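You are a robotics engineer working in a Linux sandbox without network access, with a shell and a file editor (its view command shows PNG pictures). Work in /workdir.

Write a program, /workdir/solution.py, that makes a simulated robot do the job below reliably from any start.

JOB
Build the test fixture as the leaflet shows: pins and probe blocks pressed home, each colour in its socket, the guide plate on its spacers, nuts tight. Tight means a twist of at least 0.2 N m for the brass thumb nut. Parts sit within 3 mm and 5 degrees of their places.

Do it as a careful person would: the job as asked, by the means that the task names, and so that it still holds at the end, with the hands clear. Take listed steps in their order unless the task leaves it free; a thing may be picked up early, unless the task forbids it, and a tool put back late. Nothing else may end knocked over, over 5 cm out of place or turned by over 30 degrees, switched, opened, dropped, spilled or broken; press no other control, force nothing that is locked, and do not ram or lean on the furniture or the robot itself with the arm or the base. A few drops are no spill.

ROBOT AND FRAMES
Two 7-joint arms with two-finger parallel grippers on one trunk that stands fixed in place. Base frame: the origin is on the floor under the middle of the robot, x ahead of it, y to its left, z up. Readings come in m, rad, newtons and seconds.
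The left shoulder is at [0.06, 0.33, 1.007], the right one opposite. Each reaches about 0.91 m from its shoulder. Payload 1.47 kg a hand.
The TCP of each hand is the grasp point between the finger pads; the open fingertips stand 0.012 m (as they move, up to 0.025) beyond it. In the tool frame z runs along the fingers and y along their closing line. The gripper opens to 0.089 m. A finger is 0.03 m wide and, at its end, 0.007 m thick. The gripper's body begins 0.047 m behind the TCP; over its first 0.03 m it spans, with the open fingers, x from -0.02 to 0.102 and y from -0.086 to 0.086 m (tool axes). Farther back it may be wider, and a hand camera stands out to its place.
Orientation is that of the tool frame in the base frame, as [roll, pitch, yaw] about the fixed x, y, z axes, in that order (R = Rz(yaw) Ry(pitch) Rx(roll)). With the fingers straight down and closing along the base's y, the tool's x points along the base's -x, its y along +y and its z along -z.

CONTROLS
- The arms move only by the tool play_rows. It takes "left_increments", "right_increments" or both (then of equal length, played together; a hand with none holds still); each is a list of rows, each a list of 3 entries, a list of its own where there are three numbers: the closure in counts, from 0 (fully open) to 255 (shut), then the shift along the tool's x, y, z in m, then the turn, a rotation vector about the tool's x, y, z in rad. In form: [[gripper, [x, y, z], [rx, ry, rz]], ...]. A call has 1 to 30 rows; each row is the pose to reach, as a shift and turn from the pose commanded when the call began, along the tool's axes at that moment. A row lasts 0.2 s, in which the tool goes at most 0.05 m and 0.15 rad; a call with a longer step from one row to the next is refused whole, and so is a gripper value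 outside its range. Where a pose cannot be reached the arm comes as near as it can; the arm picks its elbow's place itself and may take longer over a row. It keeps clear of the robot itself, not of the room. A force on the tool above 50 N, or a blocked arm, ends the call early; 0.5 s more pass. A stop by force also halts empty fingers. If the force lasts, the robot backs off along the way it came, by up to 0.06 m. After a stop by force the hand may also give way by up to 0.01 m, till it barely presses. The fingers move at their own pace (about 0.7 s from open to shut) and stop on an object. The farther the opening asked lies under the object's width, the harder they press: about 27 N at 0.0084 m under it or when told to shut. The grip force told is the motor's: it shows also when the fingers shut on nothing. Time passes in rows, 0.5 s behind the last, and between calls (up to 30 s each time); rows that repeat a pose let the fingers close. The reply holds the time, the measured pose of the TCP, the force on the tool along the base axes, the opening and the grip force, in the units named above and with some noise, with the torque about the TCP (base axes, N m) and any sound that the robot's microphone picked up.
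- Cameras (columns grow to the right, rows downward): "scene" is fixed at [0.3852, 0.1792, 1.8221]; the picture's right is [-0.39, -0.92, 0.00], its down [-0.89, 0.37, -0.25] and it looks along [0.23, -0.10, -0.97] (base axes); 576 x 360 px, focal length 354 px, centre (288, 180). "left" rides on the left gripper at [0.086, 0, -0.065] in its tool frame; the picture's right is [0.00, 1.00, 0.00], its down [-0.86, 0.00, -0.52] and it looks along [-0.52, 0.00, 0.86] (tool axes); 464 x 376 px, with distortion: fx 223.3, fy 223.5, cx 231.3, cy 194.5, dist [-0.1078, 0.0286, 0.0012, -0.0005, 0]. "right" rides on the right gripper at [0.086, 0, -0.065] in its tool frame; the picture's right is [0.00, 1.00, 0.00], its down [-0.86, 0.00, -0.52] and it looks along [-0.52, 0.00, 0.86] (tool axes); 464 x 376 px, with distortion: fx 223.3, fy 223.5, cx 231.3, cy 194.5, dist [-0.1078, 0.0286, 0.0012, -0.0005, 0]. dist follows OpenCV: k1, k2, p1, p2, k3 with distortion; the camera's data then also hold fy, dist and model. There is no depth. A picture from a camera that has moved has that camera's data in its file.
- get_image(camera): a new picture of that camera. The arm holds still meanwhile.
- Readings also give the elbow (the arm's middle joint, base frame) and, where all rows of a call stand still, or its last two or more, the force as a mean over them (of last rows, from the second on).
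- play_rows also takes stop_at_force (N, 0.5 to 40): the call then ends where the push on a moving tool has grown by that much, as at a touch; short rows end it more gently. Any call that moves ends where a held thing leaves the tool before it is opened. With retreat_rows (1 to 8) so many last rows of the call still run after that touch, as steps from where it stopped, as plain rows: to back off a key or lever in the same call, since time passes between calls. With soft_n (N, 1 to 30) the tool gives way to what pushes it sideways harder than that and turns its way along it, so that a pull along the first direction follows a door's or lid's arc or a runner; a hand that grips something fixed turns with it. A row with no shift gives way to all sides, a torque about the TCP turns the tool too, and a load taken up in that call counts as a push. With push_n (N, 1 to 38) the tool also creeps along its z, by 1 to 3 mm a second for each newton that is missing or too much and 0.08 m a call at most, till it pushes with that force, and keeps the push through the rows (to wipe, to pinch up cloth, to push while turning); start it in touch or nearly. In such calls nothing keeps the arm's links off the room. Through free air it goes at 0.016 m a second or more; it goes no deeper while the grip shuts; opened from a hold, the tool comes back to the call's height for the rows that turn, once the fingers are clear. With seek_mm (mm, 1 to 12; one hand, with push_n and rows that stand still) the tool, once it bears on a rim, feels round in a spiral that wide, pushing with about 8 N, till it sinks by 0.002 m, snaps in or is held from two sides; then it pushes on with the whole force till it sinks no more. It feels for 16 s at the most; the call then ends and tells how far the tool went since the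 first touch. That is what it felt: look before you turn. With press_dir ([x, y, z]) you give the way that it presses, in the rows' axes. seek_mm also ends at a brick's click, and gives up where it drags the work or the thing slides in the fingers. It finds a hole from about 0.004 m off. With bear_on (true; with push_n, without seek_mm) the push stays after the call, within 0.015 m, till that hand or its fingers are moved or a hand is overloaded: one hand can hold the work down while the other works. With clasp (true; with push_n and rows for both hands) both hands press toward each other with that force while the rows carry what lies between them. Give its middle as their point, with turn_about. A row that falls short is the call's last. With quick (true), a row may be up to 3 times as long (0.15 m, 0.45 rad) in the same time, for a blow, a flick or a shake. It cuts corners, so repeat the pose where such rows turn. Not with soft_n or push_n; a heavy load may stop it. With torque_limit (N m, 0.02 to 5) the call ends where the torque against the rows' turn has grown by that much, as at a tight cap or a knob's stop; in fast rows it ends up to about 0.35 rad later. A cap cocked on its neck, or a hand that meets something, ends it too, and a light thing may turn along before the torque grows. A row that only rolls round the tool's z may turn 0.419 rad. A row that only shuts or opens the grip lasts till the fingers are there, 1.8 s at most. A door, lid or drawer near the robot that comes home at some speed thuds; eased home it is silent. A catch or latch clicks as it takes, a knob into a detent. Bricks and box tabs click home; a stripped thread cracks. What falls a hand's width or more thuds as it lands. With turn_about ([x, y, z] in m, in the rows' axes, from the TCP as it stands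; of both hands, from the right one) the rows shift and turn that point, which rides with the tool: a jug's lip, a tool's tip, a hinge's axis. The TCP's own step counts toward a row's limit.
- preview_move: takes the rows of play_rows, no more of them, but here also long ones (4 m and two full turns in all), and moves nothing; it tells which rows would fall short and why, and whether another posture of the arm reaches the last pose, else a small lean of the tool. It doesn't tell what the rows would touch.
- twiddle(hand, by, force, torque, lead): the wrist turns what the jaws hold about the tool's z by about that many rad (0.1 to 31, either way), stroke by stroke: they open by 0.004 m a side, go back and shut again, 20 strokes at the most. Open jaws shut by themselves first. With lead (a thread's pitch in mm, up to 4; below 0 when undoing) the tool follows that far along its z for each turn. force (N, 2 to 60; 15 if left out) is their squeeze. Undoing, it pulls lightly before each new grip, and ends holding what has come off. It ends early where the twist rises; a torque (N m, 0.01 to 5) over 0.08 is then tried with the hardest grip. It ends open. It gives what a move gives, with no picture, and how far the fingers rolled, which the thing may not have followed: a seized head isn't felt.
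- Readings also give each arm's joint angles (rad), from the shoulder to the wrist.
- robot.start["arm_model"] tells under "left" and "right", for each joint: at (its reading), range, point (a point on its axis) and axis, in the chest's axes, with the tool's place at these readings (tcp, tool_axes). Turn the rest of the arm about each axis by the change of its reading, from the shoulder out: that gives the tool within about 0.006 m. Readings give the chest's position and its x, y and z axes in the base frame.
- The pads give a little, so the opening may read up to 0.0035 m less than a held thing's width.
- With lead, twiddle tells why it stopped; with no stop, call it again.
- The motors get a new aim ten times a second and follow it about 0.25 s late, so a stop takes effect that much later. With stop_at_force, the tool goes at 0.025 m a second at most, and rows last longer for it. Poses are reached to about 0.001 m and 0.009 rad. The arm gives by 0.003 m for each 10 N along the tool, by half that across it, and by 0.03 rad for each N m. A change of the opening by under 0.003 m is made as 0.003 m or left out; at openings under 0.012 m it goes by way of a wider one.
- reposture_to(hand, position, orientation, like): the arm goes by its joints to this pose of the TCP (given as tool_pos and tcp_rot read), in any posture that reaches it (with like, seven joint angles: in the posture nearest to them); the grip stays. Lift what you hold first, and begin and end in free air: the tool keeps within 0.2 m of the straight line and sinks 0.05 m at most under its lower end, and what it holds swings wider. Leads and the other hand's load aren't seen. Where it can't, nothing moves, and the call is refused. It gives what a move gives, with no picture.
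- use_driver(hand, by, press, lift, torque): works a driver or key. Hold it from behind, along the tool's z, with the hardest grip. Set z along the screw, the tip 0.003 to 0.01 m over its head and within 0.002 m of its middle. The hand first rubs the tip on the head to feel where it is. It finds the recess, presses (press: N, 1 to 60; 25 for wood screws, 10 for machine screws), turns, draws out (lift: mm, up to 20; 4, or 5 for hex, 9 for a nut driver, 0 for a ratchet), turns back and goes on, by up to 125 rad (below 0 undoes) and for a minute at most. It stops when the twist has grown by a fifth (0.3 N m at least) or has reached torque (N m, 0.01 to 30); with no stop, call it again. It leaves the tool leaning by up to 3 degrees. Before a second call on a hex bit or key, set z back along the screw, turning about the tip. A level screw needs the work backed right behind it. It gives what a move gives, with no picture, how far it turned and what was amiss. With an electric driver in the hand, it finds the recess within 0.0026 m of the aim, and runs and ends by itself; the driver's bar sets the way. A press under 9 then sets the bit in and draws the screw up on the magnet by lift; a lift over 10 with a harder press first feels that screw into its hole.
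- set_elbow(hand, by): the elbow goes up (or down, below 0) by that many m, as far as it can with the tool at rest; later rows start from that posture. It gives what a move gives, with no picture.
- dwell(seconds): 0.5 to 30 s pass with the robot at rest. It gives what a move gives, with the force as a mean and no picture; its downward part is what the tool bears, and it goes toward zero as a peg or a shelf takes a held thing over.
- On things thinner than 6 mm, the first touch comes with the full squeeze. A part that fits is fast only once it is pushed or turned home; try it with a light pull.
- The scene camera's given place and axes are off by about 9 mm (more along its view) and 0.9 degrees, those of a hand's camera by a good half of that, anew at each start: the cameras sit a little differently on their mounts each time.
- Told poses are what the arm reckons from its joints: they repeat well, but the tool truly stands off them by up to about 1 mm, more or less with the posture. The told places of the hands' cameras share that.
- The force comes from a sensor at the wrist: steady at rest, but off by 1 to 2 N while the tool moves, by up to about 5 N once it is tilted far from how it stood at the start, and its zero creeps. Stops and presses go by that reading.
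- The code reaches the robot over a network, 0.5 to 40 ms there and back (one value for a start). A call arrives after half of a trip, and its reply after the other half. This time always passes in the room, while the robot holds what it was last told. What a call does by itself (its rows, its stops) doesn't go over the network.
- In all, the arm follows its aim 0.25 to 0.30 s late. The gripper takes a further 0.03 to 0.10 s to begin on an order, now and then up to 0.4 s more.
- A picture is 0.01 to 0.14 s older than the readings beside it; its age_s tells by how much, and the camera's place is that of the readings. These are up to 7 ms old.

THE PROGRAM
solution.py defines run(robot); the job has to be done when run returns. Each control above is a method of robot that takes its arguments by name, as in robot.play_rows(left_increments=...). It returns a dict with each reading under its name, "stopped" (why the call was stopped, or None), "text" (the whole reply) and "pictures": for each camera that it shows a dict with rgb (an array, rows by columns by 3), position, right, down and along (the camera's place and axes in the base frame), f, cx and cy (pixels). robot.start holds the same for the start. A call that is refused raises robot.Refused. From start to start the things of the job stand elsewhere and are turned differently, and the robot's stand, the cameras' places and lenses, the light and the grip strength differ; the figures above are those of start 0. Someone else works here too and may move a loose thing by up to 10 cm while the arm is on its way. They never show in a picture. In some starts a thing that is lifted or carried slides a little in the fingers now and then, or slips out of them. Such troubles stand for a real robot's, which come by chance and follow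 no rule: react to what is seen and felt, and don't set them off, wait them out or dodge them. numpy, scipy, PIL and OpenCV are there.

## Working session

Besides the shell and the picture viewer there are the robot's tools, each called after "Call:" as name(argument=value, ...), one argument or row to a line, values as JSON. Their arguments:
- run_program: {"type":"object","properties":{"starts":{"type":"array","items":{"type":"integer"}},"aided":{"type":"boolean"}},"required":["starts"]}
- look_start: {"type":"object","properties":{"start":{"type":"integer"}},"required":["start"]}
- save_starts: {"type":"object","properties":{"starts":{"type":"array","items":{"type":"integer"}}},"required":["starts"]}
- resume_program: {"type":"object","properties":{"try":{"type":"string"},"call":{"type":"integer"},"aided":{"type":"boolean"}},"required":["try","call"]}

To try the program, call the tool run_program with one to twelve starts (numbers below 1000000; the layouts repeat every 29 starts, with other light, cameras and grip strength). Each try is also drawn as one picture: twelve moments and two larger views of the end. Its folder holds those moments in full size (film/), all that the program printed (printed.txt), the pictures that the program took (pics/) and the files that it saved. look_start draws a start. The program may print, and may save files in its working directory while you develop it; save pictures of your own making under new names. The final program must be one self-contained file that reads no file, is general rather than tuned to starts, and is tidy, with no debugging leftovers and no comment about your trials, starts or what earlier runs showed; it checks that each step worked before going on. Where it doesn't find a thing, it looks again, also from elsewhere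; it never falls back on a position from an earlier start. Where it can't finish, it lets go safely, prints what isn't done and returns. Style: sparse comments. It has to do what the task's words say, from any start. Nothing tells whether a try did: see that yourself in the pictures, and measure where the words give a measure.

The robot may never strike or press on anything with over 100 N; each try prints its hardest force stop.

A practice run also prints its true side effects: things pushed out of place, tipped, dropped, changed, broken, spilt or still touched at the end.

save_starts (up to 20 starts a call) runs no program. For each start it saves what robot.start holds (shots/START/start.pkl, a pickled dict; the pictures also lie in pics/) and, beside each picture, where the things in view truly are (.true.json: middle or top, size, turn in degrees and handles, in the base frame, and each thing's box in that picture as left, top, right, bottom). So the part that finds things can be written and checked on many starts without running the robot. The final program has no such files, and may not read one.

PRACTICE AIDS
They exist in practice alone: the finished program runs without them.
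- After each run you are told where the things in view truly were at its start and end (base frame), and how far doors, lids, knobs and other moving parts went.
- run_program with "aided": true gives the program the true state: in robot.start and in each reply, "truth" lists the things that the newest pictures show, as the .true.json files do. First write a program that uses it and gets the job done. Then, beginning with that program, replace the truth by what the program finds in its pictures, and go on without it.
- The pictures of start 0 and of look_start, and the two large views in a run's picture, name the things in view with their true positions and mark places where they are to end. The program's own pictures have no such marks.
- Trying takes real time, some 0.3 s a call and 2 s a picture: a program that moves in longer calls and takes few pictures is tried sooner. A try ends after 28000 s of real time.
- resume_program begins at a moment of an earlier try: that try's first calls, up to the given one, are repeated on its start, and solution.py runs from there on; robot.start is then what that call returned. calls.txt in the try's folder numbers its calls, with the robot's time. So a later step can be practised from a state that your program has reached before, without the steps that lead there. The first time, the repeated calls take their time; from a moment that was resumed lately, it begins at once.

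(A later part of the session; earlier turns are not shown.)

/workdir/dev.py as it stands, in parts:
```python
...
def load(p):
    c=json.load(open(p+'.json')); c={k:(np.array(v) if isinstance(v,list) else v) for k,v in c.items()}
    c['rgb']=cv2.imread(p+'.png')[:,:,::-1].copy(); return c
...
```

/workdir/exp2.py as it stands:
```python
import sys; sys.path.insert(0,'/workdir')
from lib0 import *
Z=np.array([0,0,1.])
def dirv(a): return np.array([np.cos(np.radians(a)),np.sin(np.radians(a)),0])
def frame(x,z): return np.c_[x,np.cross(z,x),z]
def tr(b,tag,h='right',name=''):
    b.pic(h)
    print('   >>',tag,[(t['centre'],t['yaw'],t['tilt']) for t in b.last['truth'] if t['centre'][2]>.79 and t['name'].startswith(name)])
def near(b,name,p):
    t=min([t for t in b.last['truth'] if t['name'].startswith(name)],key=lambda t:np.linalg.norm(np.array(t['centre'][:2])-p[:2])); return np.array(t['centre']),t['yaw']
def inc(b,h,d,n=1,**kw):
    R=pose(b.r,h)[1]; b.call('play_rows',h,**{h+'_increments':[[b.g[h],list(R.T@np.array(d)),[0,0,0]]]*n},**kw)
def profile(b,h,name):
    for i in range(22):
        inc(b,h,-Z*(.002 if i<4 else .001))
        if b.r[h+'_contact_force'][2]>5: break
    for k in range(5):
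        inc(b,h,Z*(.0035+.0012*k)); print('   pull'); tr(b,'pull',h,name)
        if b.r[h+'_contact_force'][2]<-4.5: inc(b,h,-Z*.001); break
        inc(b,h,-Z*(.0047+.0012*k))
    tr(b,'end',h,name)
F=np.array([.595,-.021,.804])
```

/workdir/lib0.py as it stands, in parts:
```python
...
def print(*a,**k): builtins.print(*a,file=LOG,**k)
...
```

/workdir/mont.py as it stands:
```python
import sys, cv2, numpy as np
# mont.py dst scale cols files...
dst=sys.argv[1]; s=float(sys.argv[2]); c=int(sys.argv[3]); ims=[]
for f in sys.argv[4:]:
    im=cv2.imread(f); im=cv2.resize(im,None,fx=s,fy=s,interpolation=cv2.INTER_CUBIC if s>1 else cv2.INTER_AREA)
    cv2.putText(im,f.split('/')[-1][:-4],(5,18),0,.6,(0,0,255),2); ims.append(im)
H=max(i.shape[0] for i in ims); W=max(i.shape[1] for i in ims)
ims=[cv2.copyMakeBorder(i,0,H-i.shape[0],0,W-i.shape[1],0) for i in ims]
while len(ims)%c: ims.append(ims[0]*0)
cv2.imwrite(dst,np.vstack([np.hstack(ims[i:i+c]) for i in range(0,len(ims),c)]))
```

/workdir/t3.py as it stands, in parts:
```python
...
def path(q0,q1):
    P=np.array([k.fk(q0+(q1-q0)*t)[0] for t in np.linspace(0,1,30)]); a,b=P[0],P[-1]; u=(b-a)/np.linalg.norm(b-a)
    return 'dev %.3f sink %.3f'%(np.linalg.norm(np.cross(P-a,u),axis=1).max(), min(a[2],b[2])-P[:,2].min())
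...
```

```bash
cd /workdir
mkdir -p src && cat > src/a_base.py <<'EOF'
"""Builds the test fixture: pins, probe blocks, spacers, guide plate and thumb nuts."""
import cv2
import numpy as np
from scipy import ndimage
from scipy.spatial.transform import Rotation

MM = 0.001
DEG = np.pi / 180
X, Y, UP = np.eye(3)


def unit(v):
    return v / np.maximum(np.linalg.norm(v, axis=-1, keepdims=True), 1e-12)


def dot(a, b):
    return np.sum(a * b, -1)


def heading(angle):
    angle = np.asarray(angle, float)
    return np.stack([np.cos(angle), np.sin(angle), 0 * angle], -1)


def bearing(v):
    return np.arctan2(v[..., 1], v[..., 0])


def wrap(angle, period=2 * np.pi):
    return (angle + period / 2) % period - period / 2


def grid(*ranges):
    return np.stack(np.meshgrid(*ranges, indexing='ij'), -1).reshape(-1, len(ranges))


def frame(x, z, origin=0.0):
    x, z, origin = np.broadcast_arrays(x, z, origin)
    pose = np.zeros(x.shape[:-1] + (4, 4))
    pose[..., :3, :] = np.stack([x, np.cross(z, x), z, origin], -1)
    pose[..., 3, 3] = 1
    return pose


def motion(shift=0.0, turn=(0.0, 0.0, 0.0)):
    shift, turn = np.broadcast_arrays(np.asarray(shift, float), np.asarray(turn, float))
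    axes = Rotation.from_rotvec(turn.reshape(-1, 3).copy()).as_matrix().reshape(turn.shape + (3,))
    return frame(axes[..., 0], axes[..., 2], shift)


def inverse(pose):
    back = pose.copy()
    back[..., :3, :3] = np.swapaxes(pose[..., :3, :3], -1, -2)
    back[..., :3, 3] = -dot(back[..., :3, :3], pose[..., None, :3, 3])
    return back


def carry(pose, points):
    return points @ np.swapaxes(pose[..., :3, :3], -1, -2) + pose[..., None, :3, 3]


def shifted(pose, by):
    return motion(by) @ pose


def twist(pose):
    return Rotation.from_matrix(pose[..., :3, :3]).as_rotvec()
EOF
cat > src/b_shape.py <<'EOF'
def box(x, y, half_x, half_y, bottom, top, bore=0):
    return 0, x, y, half_x, half_y, bottom, top, bore


def rod(x, y, radius, bottom, top, bore=0):
    return 1, x, y, radius, radius, bottom, top, bore


class Shape:
    """Upright boxes and rods, given in mm, with their edges sampled about every `step` mm."""

    def __init__(self, prisms, step=2.0, marks=()):
        self.prisms, self.step = list(prisms), step * MM
        table = np.array(self.prisms, float)
        self.round = table[:, 0] > 0
        self.middle = np.c_[table[:, 1:3], table[:, 5:7].mean(1)] * MM
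        self.half = np.c_[table[:, 3:5], (table[:, 6] - table[:, 5]) / 2] * MM
        self.edges = np.concatenate([self._edges(*p) for p in self.prisms + list(marks)])

    def _line(self, a, b):
        count = max(1, round(np.linalg.norm(b - a) / self.step))
        ends = np.linspace(a, b, count + 1)
        return np.stack([ends[:-1], ends[1:]], 1)

    def _edges(self, is_round, *sizes):
        x, y, half_x, half_y, bottom, top, bore = np.array(sizes) * MM
        lines = []
        for half in [(half_x, half_y, 0)] + [(bore, bore, 0)] * int(bore > 0):
            if is_round:
                count = max(4, round(2 * np.pi * half[0] / self.step))
                ring = heading(np.linspace(0, 2 * np.pi, count + 1)) * half + [x, y, 0]
            else:
                ring = np.array([[1, 1, 0], [-1, 1, 0], [-1, -1, 0], [1, -1, 0], [1, 1, 0]]) * half + [x, y, 0]
            for a, b in zip(ring, ring[1:]):
                lines += [self._line(a + z * UP, b + z * UP) for z in {bottom, top}]
                if not is_round and half[0] != bore and top > bottom:
                    lines.append(self._line(a + bottom * UP, a + top * UP))
        return np.concatenate(lines)

    def outline(self, eye):
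        """The pieces of edge that an eye at this place in the shape's frame can see."""
        lines = [self.edges]
        for middle, half in zip(self.middle[self.round], self.half[self.round]):
            side = unit(np.cross(UP, eye - middle)) * half[0]
            limb = self._line(middle - half * UP, middle + half * UP)
            lines += [limb + side, limb - side]
        lines = np.concatenate(lines)
        return lines[~self.hides(lines.mean(1), eye)]

    def hides(self, points, eye, grow=-0.4 * MM):
        start = points[:, None] - self.middle
        ray = eye - points[:, None] + 1e-9
        half = np.maximum(self.half + grow, 1e-5)
        mid, span = -start / ray, half / np.abs(ray)
        if self.round.any():
            flat = dot(ray[..., :2], ray[..., :2])
            near = -dot(start[..., :2], ray[..., :2]) / flat
            chord = near ** 2 - (dot(start[..., :2], start[..., :2]) - half[:, 0] ** 2) / flat
            mid[:, self.round, :2] = near[:, self.round, None]
            span[:, self.round, :2] = (np.sign(chord) * np.sqrt(np.abs(chord)))[:, self.round, None]
        return (np.minimum((mid + span).min(-1), 1) > np.maximum((mid - span).max(-1), 0)).any(1)

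    def skin(self, step):
        points = []
        for is_round, middle, half in zip(self.round, self.middle, self.half):
            cube = grid(*[np.linspace(-1, 1, int(np.ceil(2 * h / step)) + 1) for h in half])
            cube = cube[np.abs(cube).max(1) > 0.999]
            if is_round:
                cube[:, :2] = unit(cube[:, :2]) * np.abs(cube[:, :2]).max(1, keepdims=True)
            points.append(middle + cube * half)
        return np.concatenate(points)
EOF
cat > src/d_view.py <<'EOF'
def sample(image, pixels):
    flat = np.ascontiguousarray(pixels, np.complex64).reshape(-1)
    padded = np.zeros((len(flat) // 512 + 1) * 512, np.complex64)
    padded[:len(flat)] = flat
    values = cv2.remap(image, padded.view(np.float32).reshape(-1, 512, 2), None, cv2.INTER_LINEAR)
    return values.reshape((-1,) + image.shape[2:])[:len(flat)].reshape(pixels.shape + image.shape[2:])


def blur(image, sigma):
    return cv2.GaussianBlur(image, (0, 0), sigma)


class View:
    """A picture with its camera. Pixels are complex numbers, column + 1j * row."""

    def __init__(self, picture, mount, fingers=None):
        self.rgb = np.asarray(picture['rgb'], np.float32)
        along = unit(np.array(picture['along'], float))
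        right = unit(np.cross(picture['down'], along))
        self.told = frame(right, along, np.array(picture['position'], float))
        self.mount, self.fingers = mount, fingers
        self.focal = picture['f'], picture.get('fy', picture['f'])
        self.centre = picture['cx'] + 1j * picture['cy'] - HALF_PIXEL
        self.dist = picture.get('dist', [0] * 5)
        smooth = np.log(blur(self.rgb, 0.7) + 40)
        slope = (cv2.Scharr(smooth, cv2.CV_32F, 1, 0) + 1j * cv2.Scharr(smooth, cv2.CV_32F, 0, 1)) / 32
        doubled = (slope ** 2).mean(-1)
        strength = np.sqrt(np.abs(doubled)) + 1e-9
        self.noise = max(float(np.percentile(strength, 40)), 0.002)
        self.sharp = self._planes(doubled / strength)
        self.soft = self._planes(doubled / (strength ** 2 + (3 * self.noise + 0.008) ** 2))
        self.wide = blur(self.soft, 1.6)

    @staticmethod
    def _planes(field):
        return np.dstack([field.real, field.imag]).astype(np.float32)

    @property
    def pose(self):
        return self.told @ self.mount

    @property
    def eye(self):
        return self.pose[:3, 3]

    def project(self, points, pose=None):
        pose = self.pose if pose is None else pose
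        local = (points - pose[:3, 3]) @ pose[:3, :3]
        depth = np.maximum(local[..., 2], 1e-3)
        x, y = local[..., 0] / depth, local[..., 1] / depth
        k1, k2, p1, p2, k3 = self.dist
        r = np.minimum(x * x + y * y, 4.0)
        scale = 1 + r * (k1 + r * (k2 + r * k3))
        column = self.focal[0] * (x * scale + 2 * p1 * x * y + p2 * (r + 2 * x * x))
        row = self.focal[1] * (y * scale + 2 * p2 * x * y + p1 * (r + 2 * y * y))
        return column + 1j * row + self.centre

    def shows(self, points, bodies=(), border=3):
        pixels = self.project(points)
        rows, columns = self.rgb.shape[:2]
        seen = (np.abs(pixels.real - columns / 2) < columns / 2 - border)
        seen &= np.abs(pixels.imag - rows / 2) < rows / 2 - border
        blockers = [(*body, -MM) for body in bodies] + ([(*self.fingers, MM)] if self.fingers else [])
        for shape, pose, grow in blockers:
            back = inverse(pose)
            seen[seen] = ~shape.hides(carry(back, points[seen]), carry(back, self.eye)[0], grow)
        return seen

    def outline(self, shape, pose, bodies=()):
        lines = shape.outline(carry(inverse(pose), self.eye)[0])
        return lines[self.shows(carry(pose, lines.mean(1)), bodies)]

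    def trace(self, lines):
        """Middles, normals and lengths in the picture of pieces of edge."""
        ends = self.project(lines)
        along = ends[..., 1] - ends[..., 0]
        length = np.abs(along) + 1e-9
        return ends.mean(-1), 1j * along / length, length

    @staticmethod
    def response(field, pixels, normals):
        values, doubled = sample(field, pixels), normals ** 2
        return values[..., 0] * doubled.real + values[..., 1] * doubled.imag

    def match(self, lines, reach):
        """For each piece of edge the picture's edge beside it: pixel, normal and weight."""
        middles, normals, lengths = self.trace(lines)
        offsets = np.arange(-reach - 1.0, reach + 1.1, 0.5)
        profile = self.response(self.sharp, middles[:, None] + offsets * normals[:, None], normals[:, None])
        before, here, after = profile[:, :-2], profile[:, 1:-1], profile[:, 2:]
        merit = np.maximum(here, 0) / (np.abs(here) + 3 * self.noise + 0.02) * ((here >= before) & (here > after))
        merit = merit * np.exp(-(offsets[1:-1] / (reach + 0.5)) ** 2)
        best = np.arange(len(lines)), merit.argmax(1)
        bend = np.minimum(before[best] - 2 * here[best] + after[best], -1e-6)
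        offset = offsets[1:-1][best[1]] + np.clip((before[best] - after[best]) / bend / 4, -0.5, 0.5)
        return middles + offset * normals, normals, merit[best] ** 2 * np.minimum(lengths, 3)


def adjust(misfit, start, spread, slack):
    """One robust Gauss-Newton step; misfit(values) gives residuals in pixels and their weights."""
    residuals, weights = misfit(start)
    slopes = np.stack([(misfit(start + 0.01 * step)[0] - residuals) * 100 for step in np.diag(spread)], 1)
    step = np.zeros(len(start))
    for _ in range(3):
        trust = weights / (1 + ((residuals + slopes @ step) / slack) ** 2) / (4 * slack ** 2)
        normal = slopes.T @ (slopes * trust[:, None]) + np.eye(len(start))
        step = -np.linalg.solve(normal, slopes.T @ (trust * residuals) + start / spread)
    return start + step * spread
EOF
python - <<'EOF'
import pickle
s=pickle.load(open('/workdir/shots/3/start.pkl','rb'))
print(s.keys()); print({k:(v if k!='rgb' else v.shape) for k,v in s['pictures']['left'].items()}); print({k:(v if k!='rgb' else v.shape) for k,v in s['pictures']['scene'].items()})
print(s['arm_model']['left']['range'])
for n in (0,1,2,5,9,20):
    s=pickle.load(open(f'/workdir/shots/{n}/start.pkl','rb')); p=s['pictures']; print(n,[(p[c]['f'],p[c]['cx'],p[c]['cy'],p[c].get('dist')) for c in p], p['scene']['position'])
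EOF
ls runs/*/pics/*.png | wc -l; for d in runs/*; do echo $d $(ls $d/pics/*.png | wc -l); done
```

```text
dict_keys(['stopped', 'text', 't', 'left_tool_pos', 'left_tcp_rot', 'left_contact_force', 'left_wrist_torque', 'left_opening', 'left_finger_force', 'left_joint angles', 'left_elbow', 'right_tool_pos', 'right_tcp_rot', 'right_contact_force', 'right_wrist_torque', 'right_opening', 'right_finger_force', 'right_joint angles', 'right_elbow', 'chest position', 'chest axes', 'pictures', 'arm_model'])
{'position': array([0.3374, 0.1852, 1.0845]), 'right': array([-0.0013,  1.    ,  0.0013]), 'down': array([8.564e-01, 4.000e-04, 5.164e-01]), 'along': array([ 0.5164,  0.0018, -0.8564]), 'f': 223.3, 'cx': 231.3, 'cy': 194.5, 'fy': 223.5, 'dist': array([-0.1078,  0.0286,  0.0012, -0.0005,  0.    ]), 'model': 'radial', 'age_s': 0.043, 'rgb': (376, 464, 3)}
{'position': array([ 0.3418, -0.0769,  1.7999]), 'right': array([ 0.0536, -0.9986,  0.    ]), 'down': array([-0.9762, -0.0524, -0.2103]), 'along': array([ 0.21  ,  0.0113, -0.9776]), 'f': 377.4, 'cx': 288.0, 'cy': 180.0, 'age_s': 0.112, 'rgb': (360, 576, 3)}
[[-3.05433, 3.05433], [-2.02458, 2.05949], [-3.05433, 3.05433], [-0.05236, 3.15905], [-3.05433, 3.05433], [-1.65806, 3.10669], [-3.05433, 3.05433]]
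0 [(354.4, 288.0, 180.0, None), (223.3, 231.3, 194.5, array([-0.1078,  0.0286,  0.0012, -0.0005,  0.    ])), (223.3, 231.3, 194.5, array([-0.1078,  0.0286,  0.0012, -0.0005,  0.    ]))] [0.3852 0.1792 1.8221]
1 [(403.3, 288.0, 180.0, None), (223.3, 231.3, 194.5, array([-0.1078,  0.0286,  0.0012, -0.0005,  0.    ])), (223.3, 231.3, 194.5, array([-0.1078,  0.0286,  0.0012, -0.0005,  0.    ]))] [0.4861 0.1782 1.7673]
2 [(426.7, 288.0, 180.0, None), (223.3, 231.3, 194.5, array([-0.1078,  0.0286,  0.0012, -0.0005,  0.    ])), (223.3, 231.3, 194.5, array([-0.1078,  0.0286,  0.0012, -0.0005,  0.    ]))] [0.4388 0.0351 1.7981]
5 [(494.5, 288.0, 180.0, None), (223.3, 231.3, 194.5, array([-0.1078,  0.0286,  0.0012, -0.0005,  0.    ])), (223.3, 231.3, 194.5, array([-0.1078,  0.0286,  0.0012, -0.0005,  0.    ]))] [ 0.1175 -0.4317  2.1859]
9 [(494.5, 288.0, 180.0, None), (223.3, 231.3, 194.5, array([-0.1078,  0.0286,  0.0012, -0.0005,  0.    ])), (223.3, 231.3, 194.5, array([-0.1078,  0.0286,  0.0012, -0.0005,  0.    ]))] [ 0.2289 -0.2367  2.1713]
20 [(420.7, 288.0, 180.0, None), (223.3, 231.3, 194.5, array([-0.1078,  0.0286,  0.0012, -0.0005,  0.    ])), (223.3, 231.3, 194.5, array([-0.1078,  0.0286,  0.0012, -0.0005,  0.    ]))] [ 0.4346 -0.1831  1.8045]
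208
runs/003_start19 3
runs/004_start13 15
runs/005_start1 13
runs/005_start13 13
runs/006_start13 12
runs/007_start13 28
runs/008_start10 8
runs/009_start10 1
runs/010_start10 23
runs/011_start10 23
runs/012_start10 18
runs/013_start10 10
runs/014_start10 7
runs/015_start10 6
runs/016_start10 9
runs/017_start10 5
runs/018_start10 14
```

```bash
cd /workdir && sed -i 's/ - HALF_PIXEL/ - (0.5 + 0.5j)/' src/d_view.py && cat > src/c_hand.py <<'EOF'
def fingertip(opening):
    return np.sqrt((55 * MM) ** 2 - (opening / 2 - 8.9 * MM) ** 2) - 30.3 * MM


def finger_prisms(opening):
    gap, tip = opening / 2 / MM, fingertip(opening) / MM
    prisms = []
    for side in (1, -1):
        prisms += [box(0, side * (gap + 3.3), 15, 3.3, tip - 41, tip),
                   box(0, side * (gap + 9.8), 8, 3.3, tip - 41, tip - 9.5),
                   box(0, side * (gap + 13), 14, 12, tip - 55, tip - 39)]
        for low, high, inner, outer in ((-42, tip - 55, 0.8 * gap, gap + 35), (-52, -42, 0.5 * gap, 0.9 * gap + 45),
                                        (-75, -52, 0, 0.7 * gap + 56)):
            prisms.append(box(0, side * (inner + outer) / 2, 14, (outer - inner) / 2, low, high))
    return prisms


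HOUSING = [box(4, 0, 26, 52, -85, -47), box(0, 0, 36, 52, -160, -85), box(-45, 0, 12, 17, -122, -83),
           box(92, 0, 18, 15, -100, -66), box(62, 0, 30, 12, -130, -95), rod(0, 0, 40, -290, -160)]
EOF
cat > dv.py <<'EOF'
import json,glob,os,pickle,time
for _f in sorted(glob.glob('/workdir/src/[a-d]_*.py')): exec(compile(open(_f).read(),_f,'exec'))
CAM=frame(np.array([0,1.,0]),unit(np.array([-.5164,0,.8564])),np.array([.086,0,-.065]))
def loadpic(p):
    c=json.load(open(p+'.json')); c['rgb']=cv2.imread(p+'.png')[:,:,::-1].copy(); return c
def draw(view,linesets,s=3,crop=None):
    im=cv2.resize(np.clip(view.rgb,0,255).astype(np.uint8)[:,:,::-1],None,fx=s,fy=s,interpolation=cv2.INTER_CUBIC)
    for k,lines in enumerate(linesets):
        if not len(lines): continue
        e=(view.project(lines.mean(1))+.5+.5j)*s-.5-.5j
        for a in e: cv2.circle(im,(int(a.real*16),int(a.imag*16)),12,[(255,0,255),(0,0,255),(0,255,0),(255,255,0)][k%4],-1,cv2.LINE_AA,4)
    if crop is not None:
        x0,y0,x1,y1=[int(c*s) for c in crop]; P=400*s; im=cv2.copyMakeBorder(im,P,P,P,P,0)[y0+P:y1+P,x0+P:x1+P]
    return im
def tile(ims,cols,dst):
    H=max(i.shape[0] for i in ims); W=max(i.shape[1] for i in ims)
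    ims=[cv2.copyMakeBorder(i,0,H-i.shape[0],0,W-i.shape[1],0) for i in ims]
    while len(ims)%cols: ims.append(ims[0]*0)
    cv2.imwrite(dst,np.vstack([np.hstack(ims[i:i+cols]) for i in range(0,len(ims),cols)]))
EOF
python mont.py v/a.png 0.55 7 runs/004_start13/pics/*t.png runs/005_start13/pics/*t.png runs/006_start13/pics/*t.png
```

```text
(no output)
```

View /workdir/v/a.png

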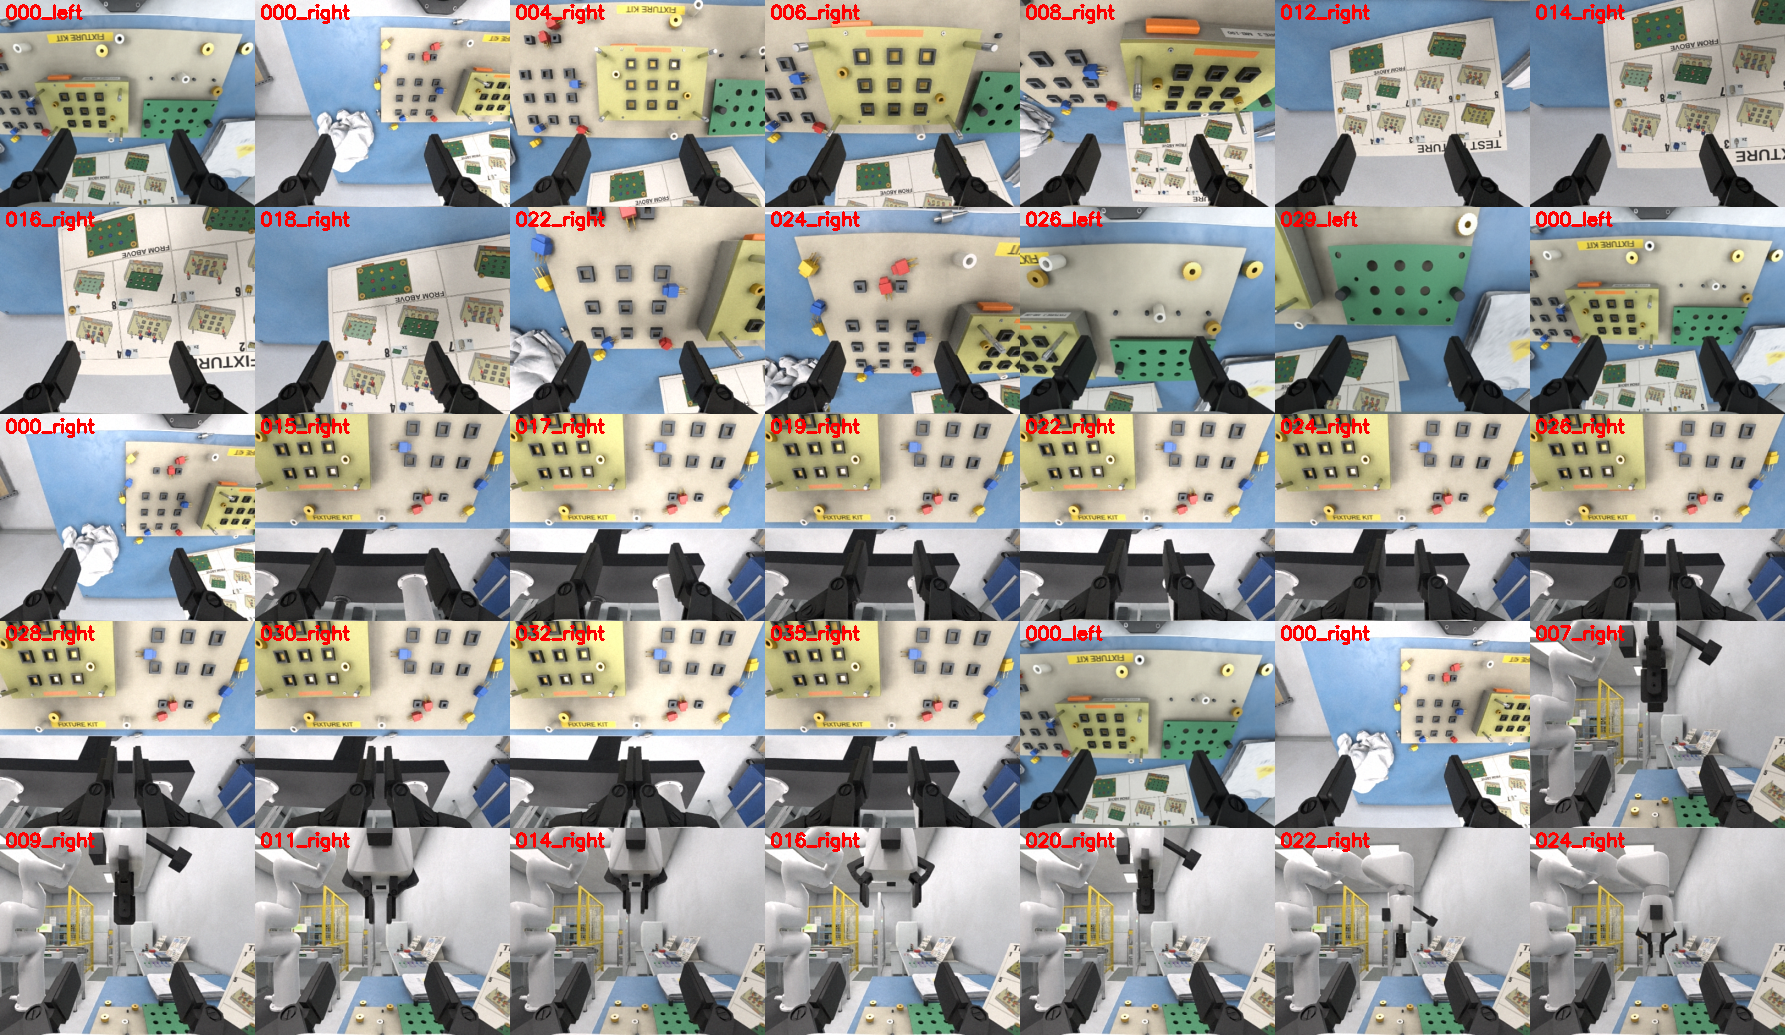

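```bash
cd /workdir && cat > g1.py <<'EOF'
from dv import *
G=dict(dx=75,dy=110,dz=0,dlow=-46,so=10,si=6.25,sz=8,px=40,py=42,bx=20,by=70,br=7,bi=3.3,bz=9,tx=57,ty=92,tr=4,tz=55,
 hx=32,hpx=58,hy=-249,hpy=58,ho=10.5,hi=7,hz=-38,qx=-105,qy=-248.5,qpy=32.5,qo=8,qi=3.5,qz=-36,bx0=-185,bx1=145,by0=-370,by1=370,
 gx=-68,gy=237,gp=45,gr=3.5,gz=-34,kx=-80,khx=5,khy=25,kz0=-25,kz1=-12,rx=55,rhx=50,ry=257,rp=25,rhy=4.5)
names=list(G); g0=np.array([G[k] for k in names],float)
def kit(g):
    g=type('g',(),dict(zip(names,g)))
    P=[box(0,0,g.dx,g.dy,-46,0),box((g.bx0+g.bx1)/2,(g.by0+g.by1)/2,(g.bx1-g.bx0)/2,(g.by1-g.by0)/2,-54,-46)]
    P+=[box(i*g.px,j*g.py,g.so,g.so,0,g.sz,g.si) for i in(-1,0,1) for j in(-1,0,1)]
    P+=[rod(s*g.bx,s*g.by,g.br,0,g.bz,g.bi) for s in(1,-1)]
    P+=[rod(i*g.tx,j*g.ty,g.tr,0,g.tz) for i in(1,-1) for j in(1,-1)]
    P+=[box(g.hx+i*g.hpx,g.hy+j*g.hpy,g.ho,g.ho,-46,g.hz,g.hi) for i in(-1,0,1) for j in(-1,0,1)]
    P+=[box(g.qx,g.qy+j*g.qpy,g.qo,g.qo,-46,g.qz,g.qi) for j in(-1,1)]
    P+=[rod(g.gx,g.gy+j*g.gp,g.gr,-46,g.gz) for j in(-1.5,-.5,.5,1.5)]
    P+=[box(g.kx,0,g.khx,g.khy,g.kz0,g.kz1)]
    return P
R='/workdir/runs/'
S=[('004_start13',['004_right','006_right','008_right','022_right','024_right','000_right','000_left','026_left','029_left'],.0888,0),('005_start13',['015_right'],.0888,0),
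   ('011_start10',['113_left','110_left','102_left','094_right','087_right','056_right','071_right','080_right'],.03,1),('012_start10',['143_right','146_right','148_right','151_right','155_left','120_left','123_left','133_left'],.03,1),('013_start10',['175_left'],.035,1)]
V=[]
for r,ps,op,s in S:
    for p in ps:
        if not os.path.exists(R+r+'/pics/'+p+'.png'): continue
        v=View(loadpic(R+r+'/pics/'+p),np.eye(4)); v.fingers=(Shape(finger_prisms(op)+HOUSING[:1],50),v.told@inverse(CAM)); v.s=s; v.h=2*s+p.endswith('left'); v.name=r[:3]+p; V.append(v)
F0=[np.array([.545,-.071,.804]),np.array([.595,-.020,.804])]
PL=Shape([box(55,257,70,105,-34,-29)],50)
def fx(x,s): return motion(F0[s]+x[4*s:4*s+3],UP*x[4*s+3])
def mt(x,h): return motion(x[8+6*h:11+6*h],x[11+6*h:14+6*h])
if __name__=='__main__':
  x=np.zeros(32+len(g0)); spread=np.r_[[.005,.005,.001,.01]*2,([.004]*3+[.008]*3)*4,[6.]*len(g0)]
  for it,reach in enumerate([10,10,8,8,6,6,5,4,4,3,3,2,2,2]):
    g=g0+x[32:]; P=np.array(kit(g),float); sh=Shape(P,3)
    # per-prism jacobian: tie each edge piece to its prism by normalised coordinates
    M=[]
    for v in V:
        v.mount=mt(x,v.h); T=fx(x,v.s); eye=carry(inverse(T),v.eye)[0]; L=[];I=[]
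        for i,p in enumerate(P):
            l=Shape([p],3).outline(eye); L.append(l); I+=[i]*len(l)
        L=np.concatenate(L); I=np.array(I); ok=~sh.hides(L.mean(1),eye)&v.shows(carry(T,L.mean(1)),[(PL,T)] if v.name!='013175_left' else []); L=L[ok]; I=I[ok]
        px,n,w=v.match(carry(T,L),reach); m=L.mean(1); rel=m-sh.middle[I]
        rad=np.where(sh.round[I],np.hypot(rel[:,0],rel[:,1]),np.abs(rel[:,:2]).max(1)); inner=(P[I,7]>0)&(np.abs(rad-P[I,7]*MM)<np.abs(rad-P[I,3]*MM))
        half=sh.half[I].copy(); half[inner,:2]=P[I,7][inner,None]*MM
        M.append((I,inner,rel/half,px,n,w))
    def mis(x):
        P=np.array(kit(g0+x[32:]),float)*MM; r=[];W=[]
        for v,(I,inner,u,px,n,w) in zip(V,M):
            half=np.c_[P[I,3:5],(P[I,6]-P[I,5])/2]; half[inner,:2]=P[I,7][inner,None]
            pts=carry(fx(x,v.s),np.c_[P[I,1:3],P[I,5:7].mean(1)]+u*half)
            r.append(((v.project(pts,v.told@mt(x,v.h))-px)*n.conj()).real); W.append(w)
        return np.concatenate(r),np.concatenate(W)
    sp=spread.copy()
    if it<4: sp[32:]=.05
    x=adjust(mis,x,sp,max(reach/4,.5)); r,w=mis(x); print(it,np.sum(w*np.abs(r))/w.sum(),np.sum(w/(1+r*r)))
  print((x[:8]*1000).round(1)); print((x[8:32].reshape(4,6)*1000).round(1)); print(dict(zip(names,(g0+x[32:]).round(1).tolist())))
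  np.save('g1.npy',x)
  sh=Shape(kit(g0+x[32:]),3); ims={}
  for v in V:
    v.mount=mt(x,v.h); T=fx(x,v.s); ims[v.name]=draw(v,[carry(T,v.outline(sh,T))],2)
  tile([ims[k] for k in('004008_right','011102_left','012148_right','012143_right')],2,'v/a.png')
EOF
time python g1.py
```

```text
0 2.0588417886622916 11725.258028345232
1 1.7610653639527 14980.910925720389
2 1.3651782443379006 17609.029633769063
3 1.3256258002717511 18472.373457248163
4 0.8710488421049158 22143.887246740815
5 0.6840886843780901 26652.255320658398
6 0.5486838737227584 28857.368357626863
7 0.4890425215803784 28848.120251337772
8 0.4866764224436488 28837.018661680675
9 0.43812978565878447 28474.743548121205
10 0.4373297484984284 28447.447576072642
11 0.38219361299940435 27573.036196456043
12 0.3806790431175645 27537.545585846055
13 0.3801539336109986 27547.052360562695
[-0.2  0.   1.2 -2.1  1.  -7.5 -0.3 -1.2]
[[ 2.7 -1.9 -5.5 -2.6 -2.5 -1.2]
 [ 3.1  5.7 -0.3  1.3 -3.4 -4.6]
 [-0.9 -0.1 -0.7 -8.7  6.8 -3.6]
 [ 8.8  0.5  3.2  9.4 -5.4  4.4]]
{'dx': 74.4, 'dy': 109.7, 'dz': 0.0, 'dlow': -46.0, 'so': 9.6, 'si': 6.5, 'sz': 7.7, 'px': 40.0, 'py': 42.0, 'bx': 20.2, 'by': 70.0, 'br': 6.8, 'bi': 3.1, 'bz': 9.7, 'tx': 56.8, 'ty': 91.9, 'tr': 3.7, 'tz': 51.9, 'hx': 32.6, 'hpx': 58.0, 'hy': -248.2, 'hpy': 58.0, 'ho': 11.6, 'hi': 6.6, 'hz': -37.5, 'qx': -104.4, 'qy': -247.8, 'qpy': 32.5, 'qo': 8.5, 'qi': 3.5, 'qz': -35.6, 'bx0': -178.9, 'bx1': 140.0, 'by0': -369.1, 'by1': 369.6, 'gx': -69.7, 'gy': 235.1, 'gp': 45.3, 'gr': 3.6, 'gz': -37.6, 'kx': -78.6, 'khx': 3.1, 'khy': 25.2, 'kz0': -31.7, 'kz1': -15.2, 'rx': 55.0, 'rhx': 50.0, 'ry': 257.0, 'rp': 25.0, 'rhy': 4.5}
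real	0m33.673s
user	0m35.030s
sys	0m0.788s
```

View /workdir/v/a.png

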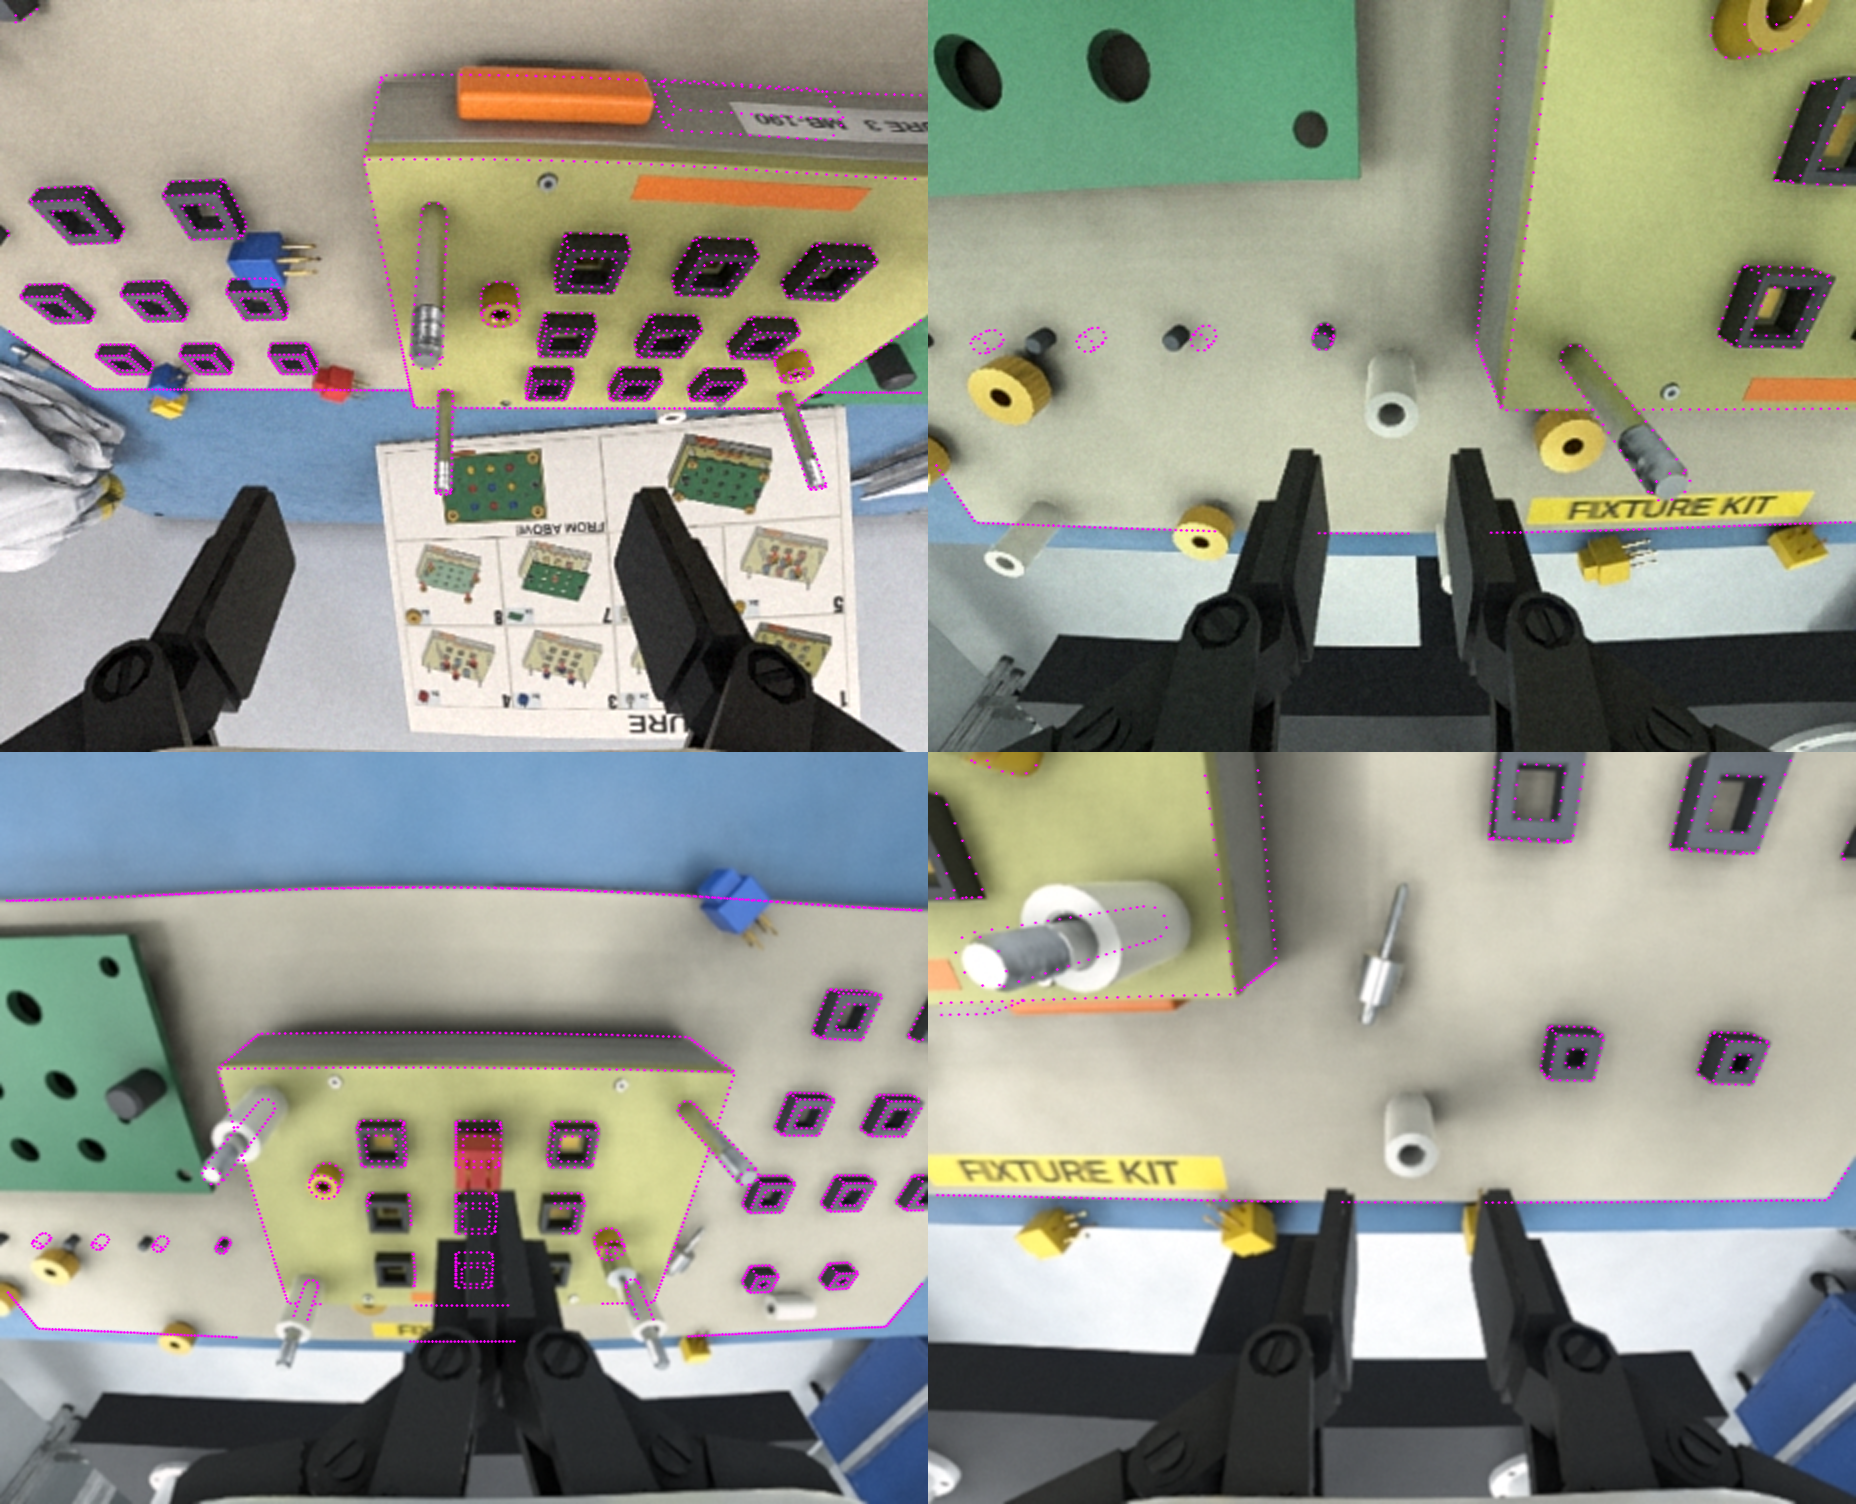

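```bash
cd /workdir && python - <<'EOF'
s=open('src/d_view.py').read()
s=s.replace("smooth = np.log(blur(self.rgb, 0.7) + 40)","smooth = blur(self.rgb, 0.7) / (self.rgb.mean() + 40)")
open('src/d_view.py','w').write(s)
s=open('g1.py').read()
s=s.replace("bz=9,","bz=10,").replace("tz=55","tz=52").replace("hx=32,","hx=32.5,").replace("hy=-249","hy=-248").replace("ho=10.5","ho=12").replace("bx0=-185,bx1=145","bx0=-180,bx1=140").replace("gx=-68,gy=237,gp=45","gx=-70,gy=252,gp=56").replace("gz=-34","gz=-36").replace("box(g.kx,0,","box(g.kx,g.ky,").replace("kx=-80,","kx=-80,ky=-55,").replace("kz0=-25,kz1=-12","kz0=-32,kz1=-18")
s=s.replace("rhy=4.5)","rhy=4.5,lx=55,ly=257,lhx=70,lhy=105,lz=-29,h1=5.5,h2=8,h3=3.3,nr=9,ny=92,nz=-5,ox=-67,ohx=4.5,ohy=30,yx=-163,yy=0,yhx=12,yhy=62)")
s=s.replace("    return P\n","""    P+=[box(g.ox,0,g.ohx,g.ohy,-.2,0),box(g.yx,g.yy,g.yhx,g.yhy,-46.2,-46)]
    P+=[box(g.lx,g.ly,g.lhx,g.lhy,-34,g.lz)]+[rod(g.lx,g.ly+s*g.ny,g.nr,g.lz,g.nz) for s in(1,-1)]
    P+=[rod(g.lx+i*40,g.ly+j*42,g.h2,g.lz-.2,g.lz) for i in(-1,0,1) for j in(-1,0,1)]
    P+=[rod(g.lx+i*57,g.ly+j*92,g.h1,g.lz-.2,g.lz) for i in(-1,1) for j in(-1,1)]
    P+=[rod(g.lx+i*20,g.ly+i*70,g.h3,g.lz-.2,g.lz) for i in(-1,1)]
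    return P
""")
s=s.replace("[(PL,T)] if v.name!='013175_left' else []","[]").replace(",('013_start10',['175_left'],.035,1)]","]")
s=s.replace("spread=np.r_[[.005,.005,.001,.01]*2","spread=np.r_[[.0001,.0001,.0001,.01]*2")
s=s.replace("('004008_right','011102_left','012148_right','012143_right')","('004008_right','011102_left','012155_left','004029_left')")
open('g1.py','w').write(s)
EOF
time python g1.py | tail -8
```

```text
12 0.3291357518261588 36875.664976336746
13 0.3283749552542524 36968.17042418335
[-0.2  0.   0.6 -1.5 -0.  -0.  -0.  -1.5]
[[ 2.6 -2.3 -5.1 -3.  -2.2 -1.4]
 [ 4.   5.  -0.   0.8 -4.9 -5.9]
 [-8.4  1.  -0.3 -9.3  7.6 -3.5]
 [ 1.4  1.4  3.7  8.5 -4.6  4.8]]
{'dx': 74.5, 'dy': 109.6, 'dz': 0.0, 'dlow': -46.0, 'so': 9.7, 'si': 7.0, 'sz': 8.1, 'px': 39.9, 'py': 42.0, 'bx': 20.2, 'by': 69.9, 'br': 7.0, 'bi': 3.6, 'bz': 10.1, 'tx': 56.8, 'ty': 91.9, 'tr': 3.8, 'tz': 51.8, 'hx': 32.4, 'hpx': 58.0, 'hy': -248.2, 'hpy': 58.0, 'ho': 11.6, 'hi': 6.7, 'hz': -37.1, 'qx': -104.5, 'qy': -247.8, 'qpy': 32.5, 'qo': 8.6, 'qi': 3.7, 'qz': -35.2, 'bx0': -179.0, 'bx1': 139.6, 'by0': -369.0, 'by1': 369.2, 'gx': -69.7, 'gy': 250.9, 'gp': 56.0, 'gr': 3.7, 'gz': -37.6, 'kx': -79.2, 'ky': -58.0, 'khx': 3.6, 'khy': 27.1, 'kz0': -32.2, 'kz1': -17.1, 'rx': 55.0, 'rhx': 50.0, 'ry': 257.0, 'rp': 25.0, 'rhy': 4.5, 'lx': 55.1, 'ly': 256.3, 'lhx': 70.0, 'lhy': 105.2, 'lz': -28.1, 'h1': 4.7, 'h2': 8.3, 'h3': 3.5, 'nr': 8.8, 'ny': 92.1, 'nz': -7.0, 'ox': -66.9, 'ohx': 4.1, 'ohy': 35.2, 'yx': -168.1, 'yy': 1.4, 'yhx': 10.8, 'yhy': 52.9}
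real	1m7.349s
user	1m8.814s
sys	0m1.347s
```

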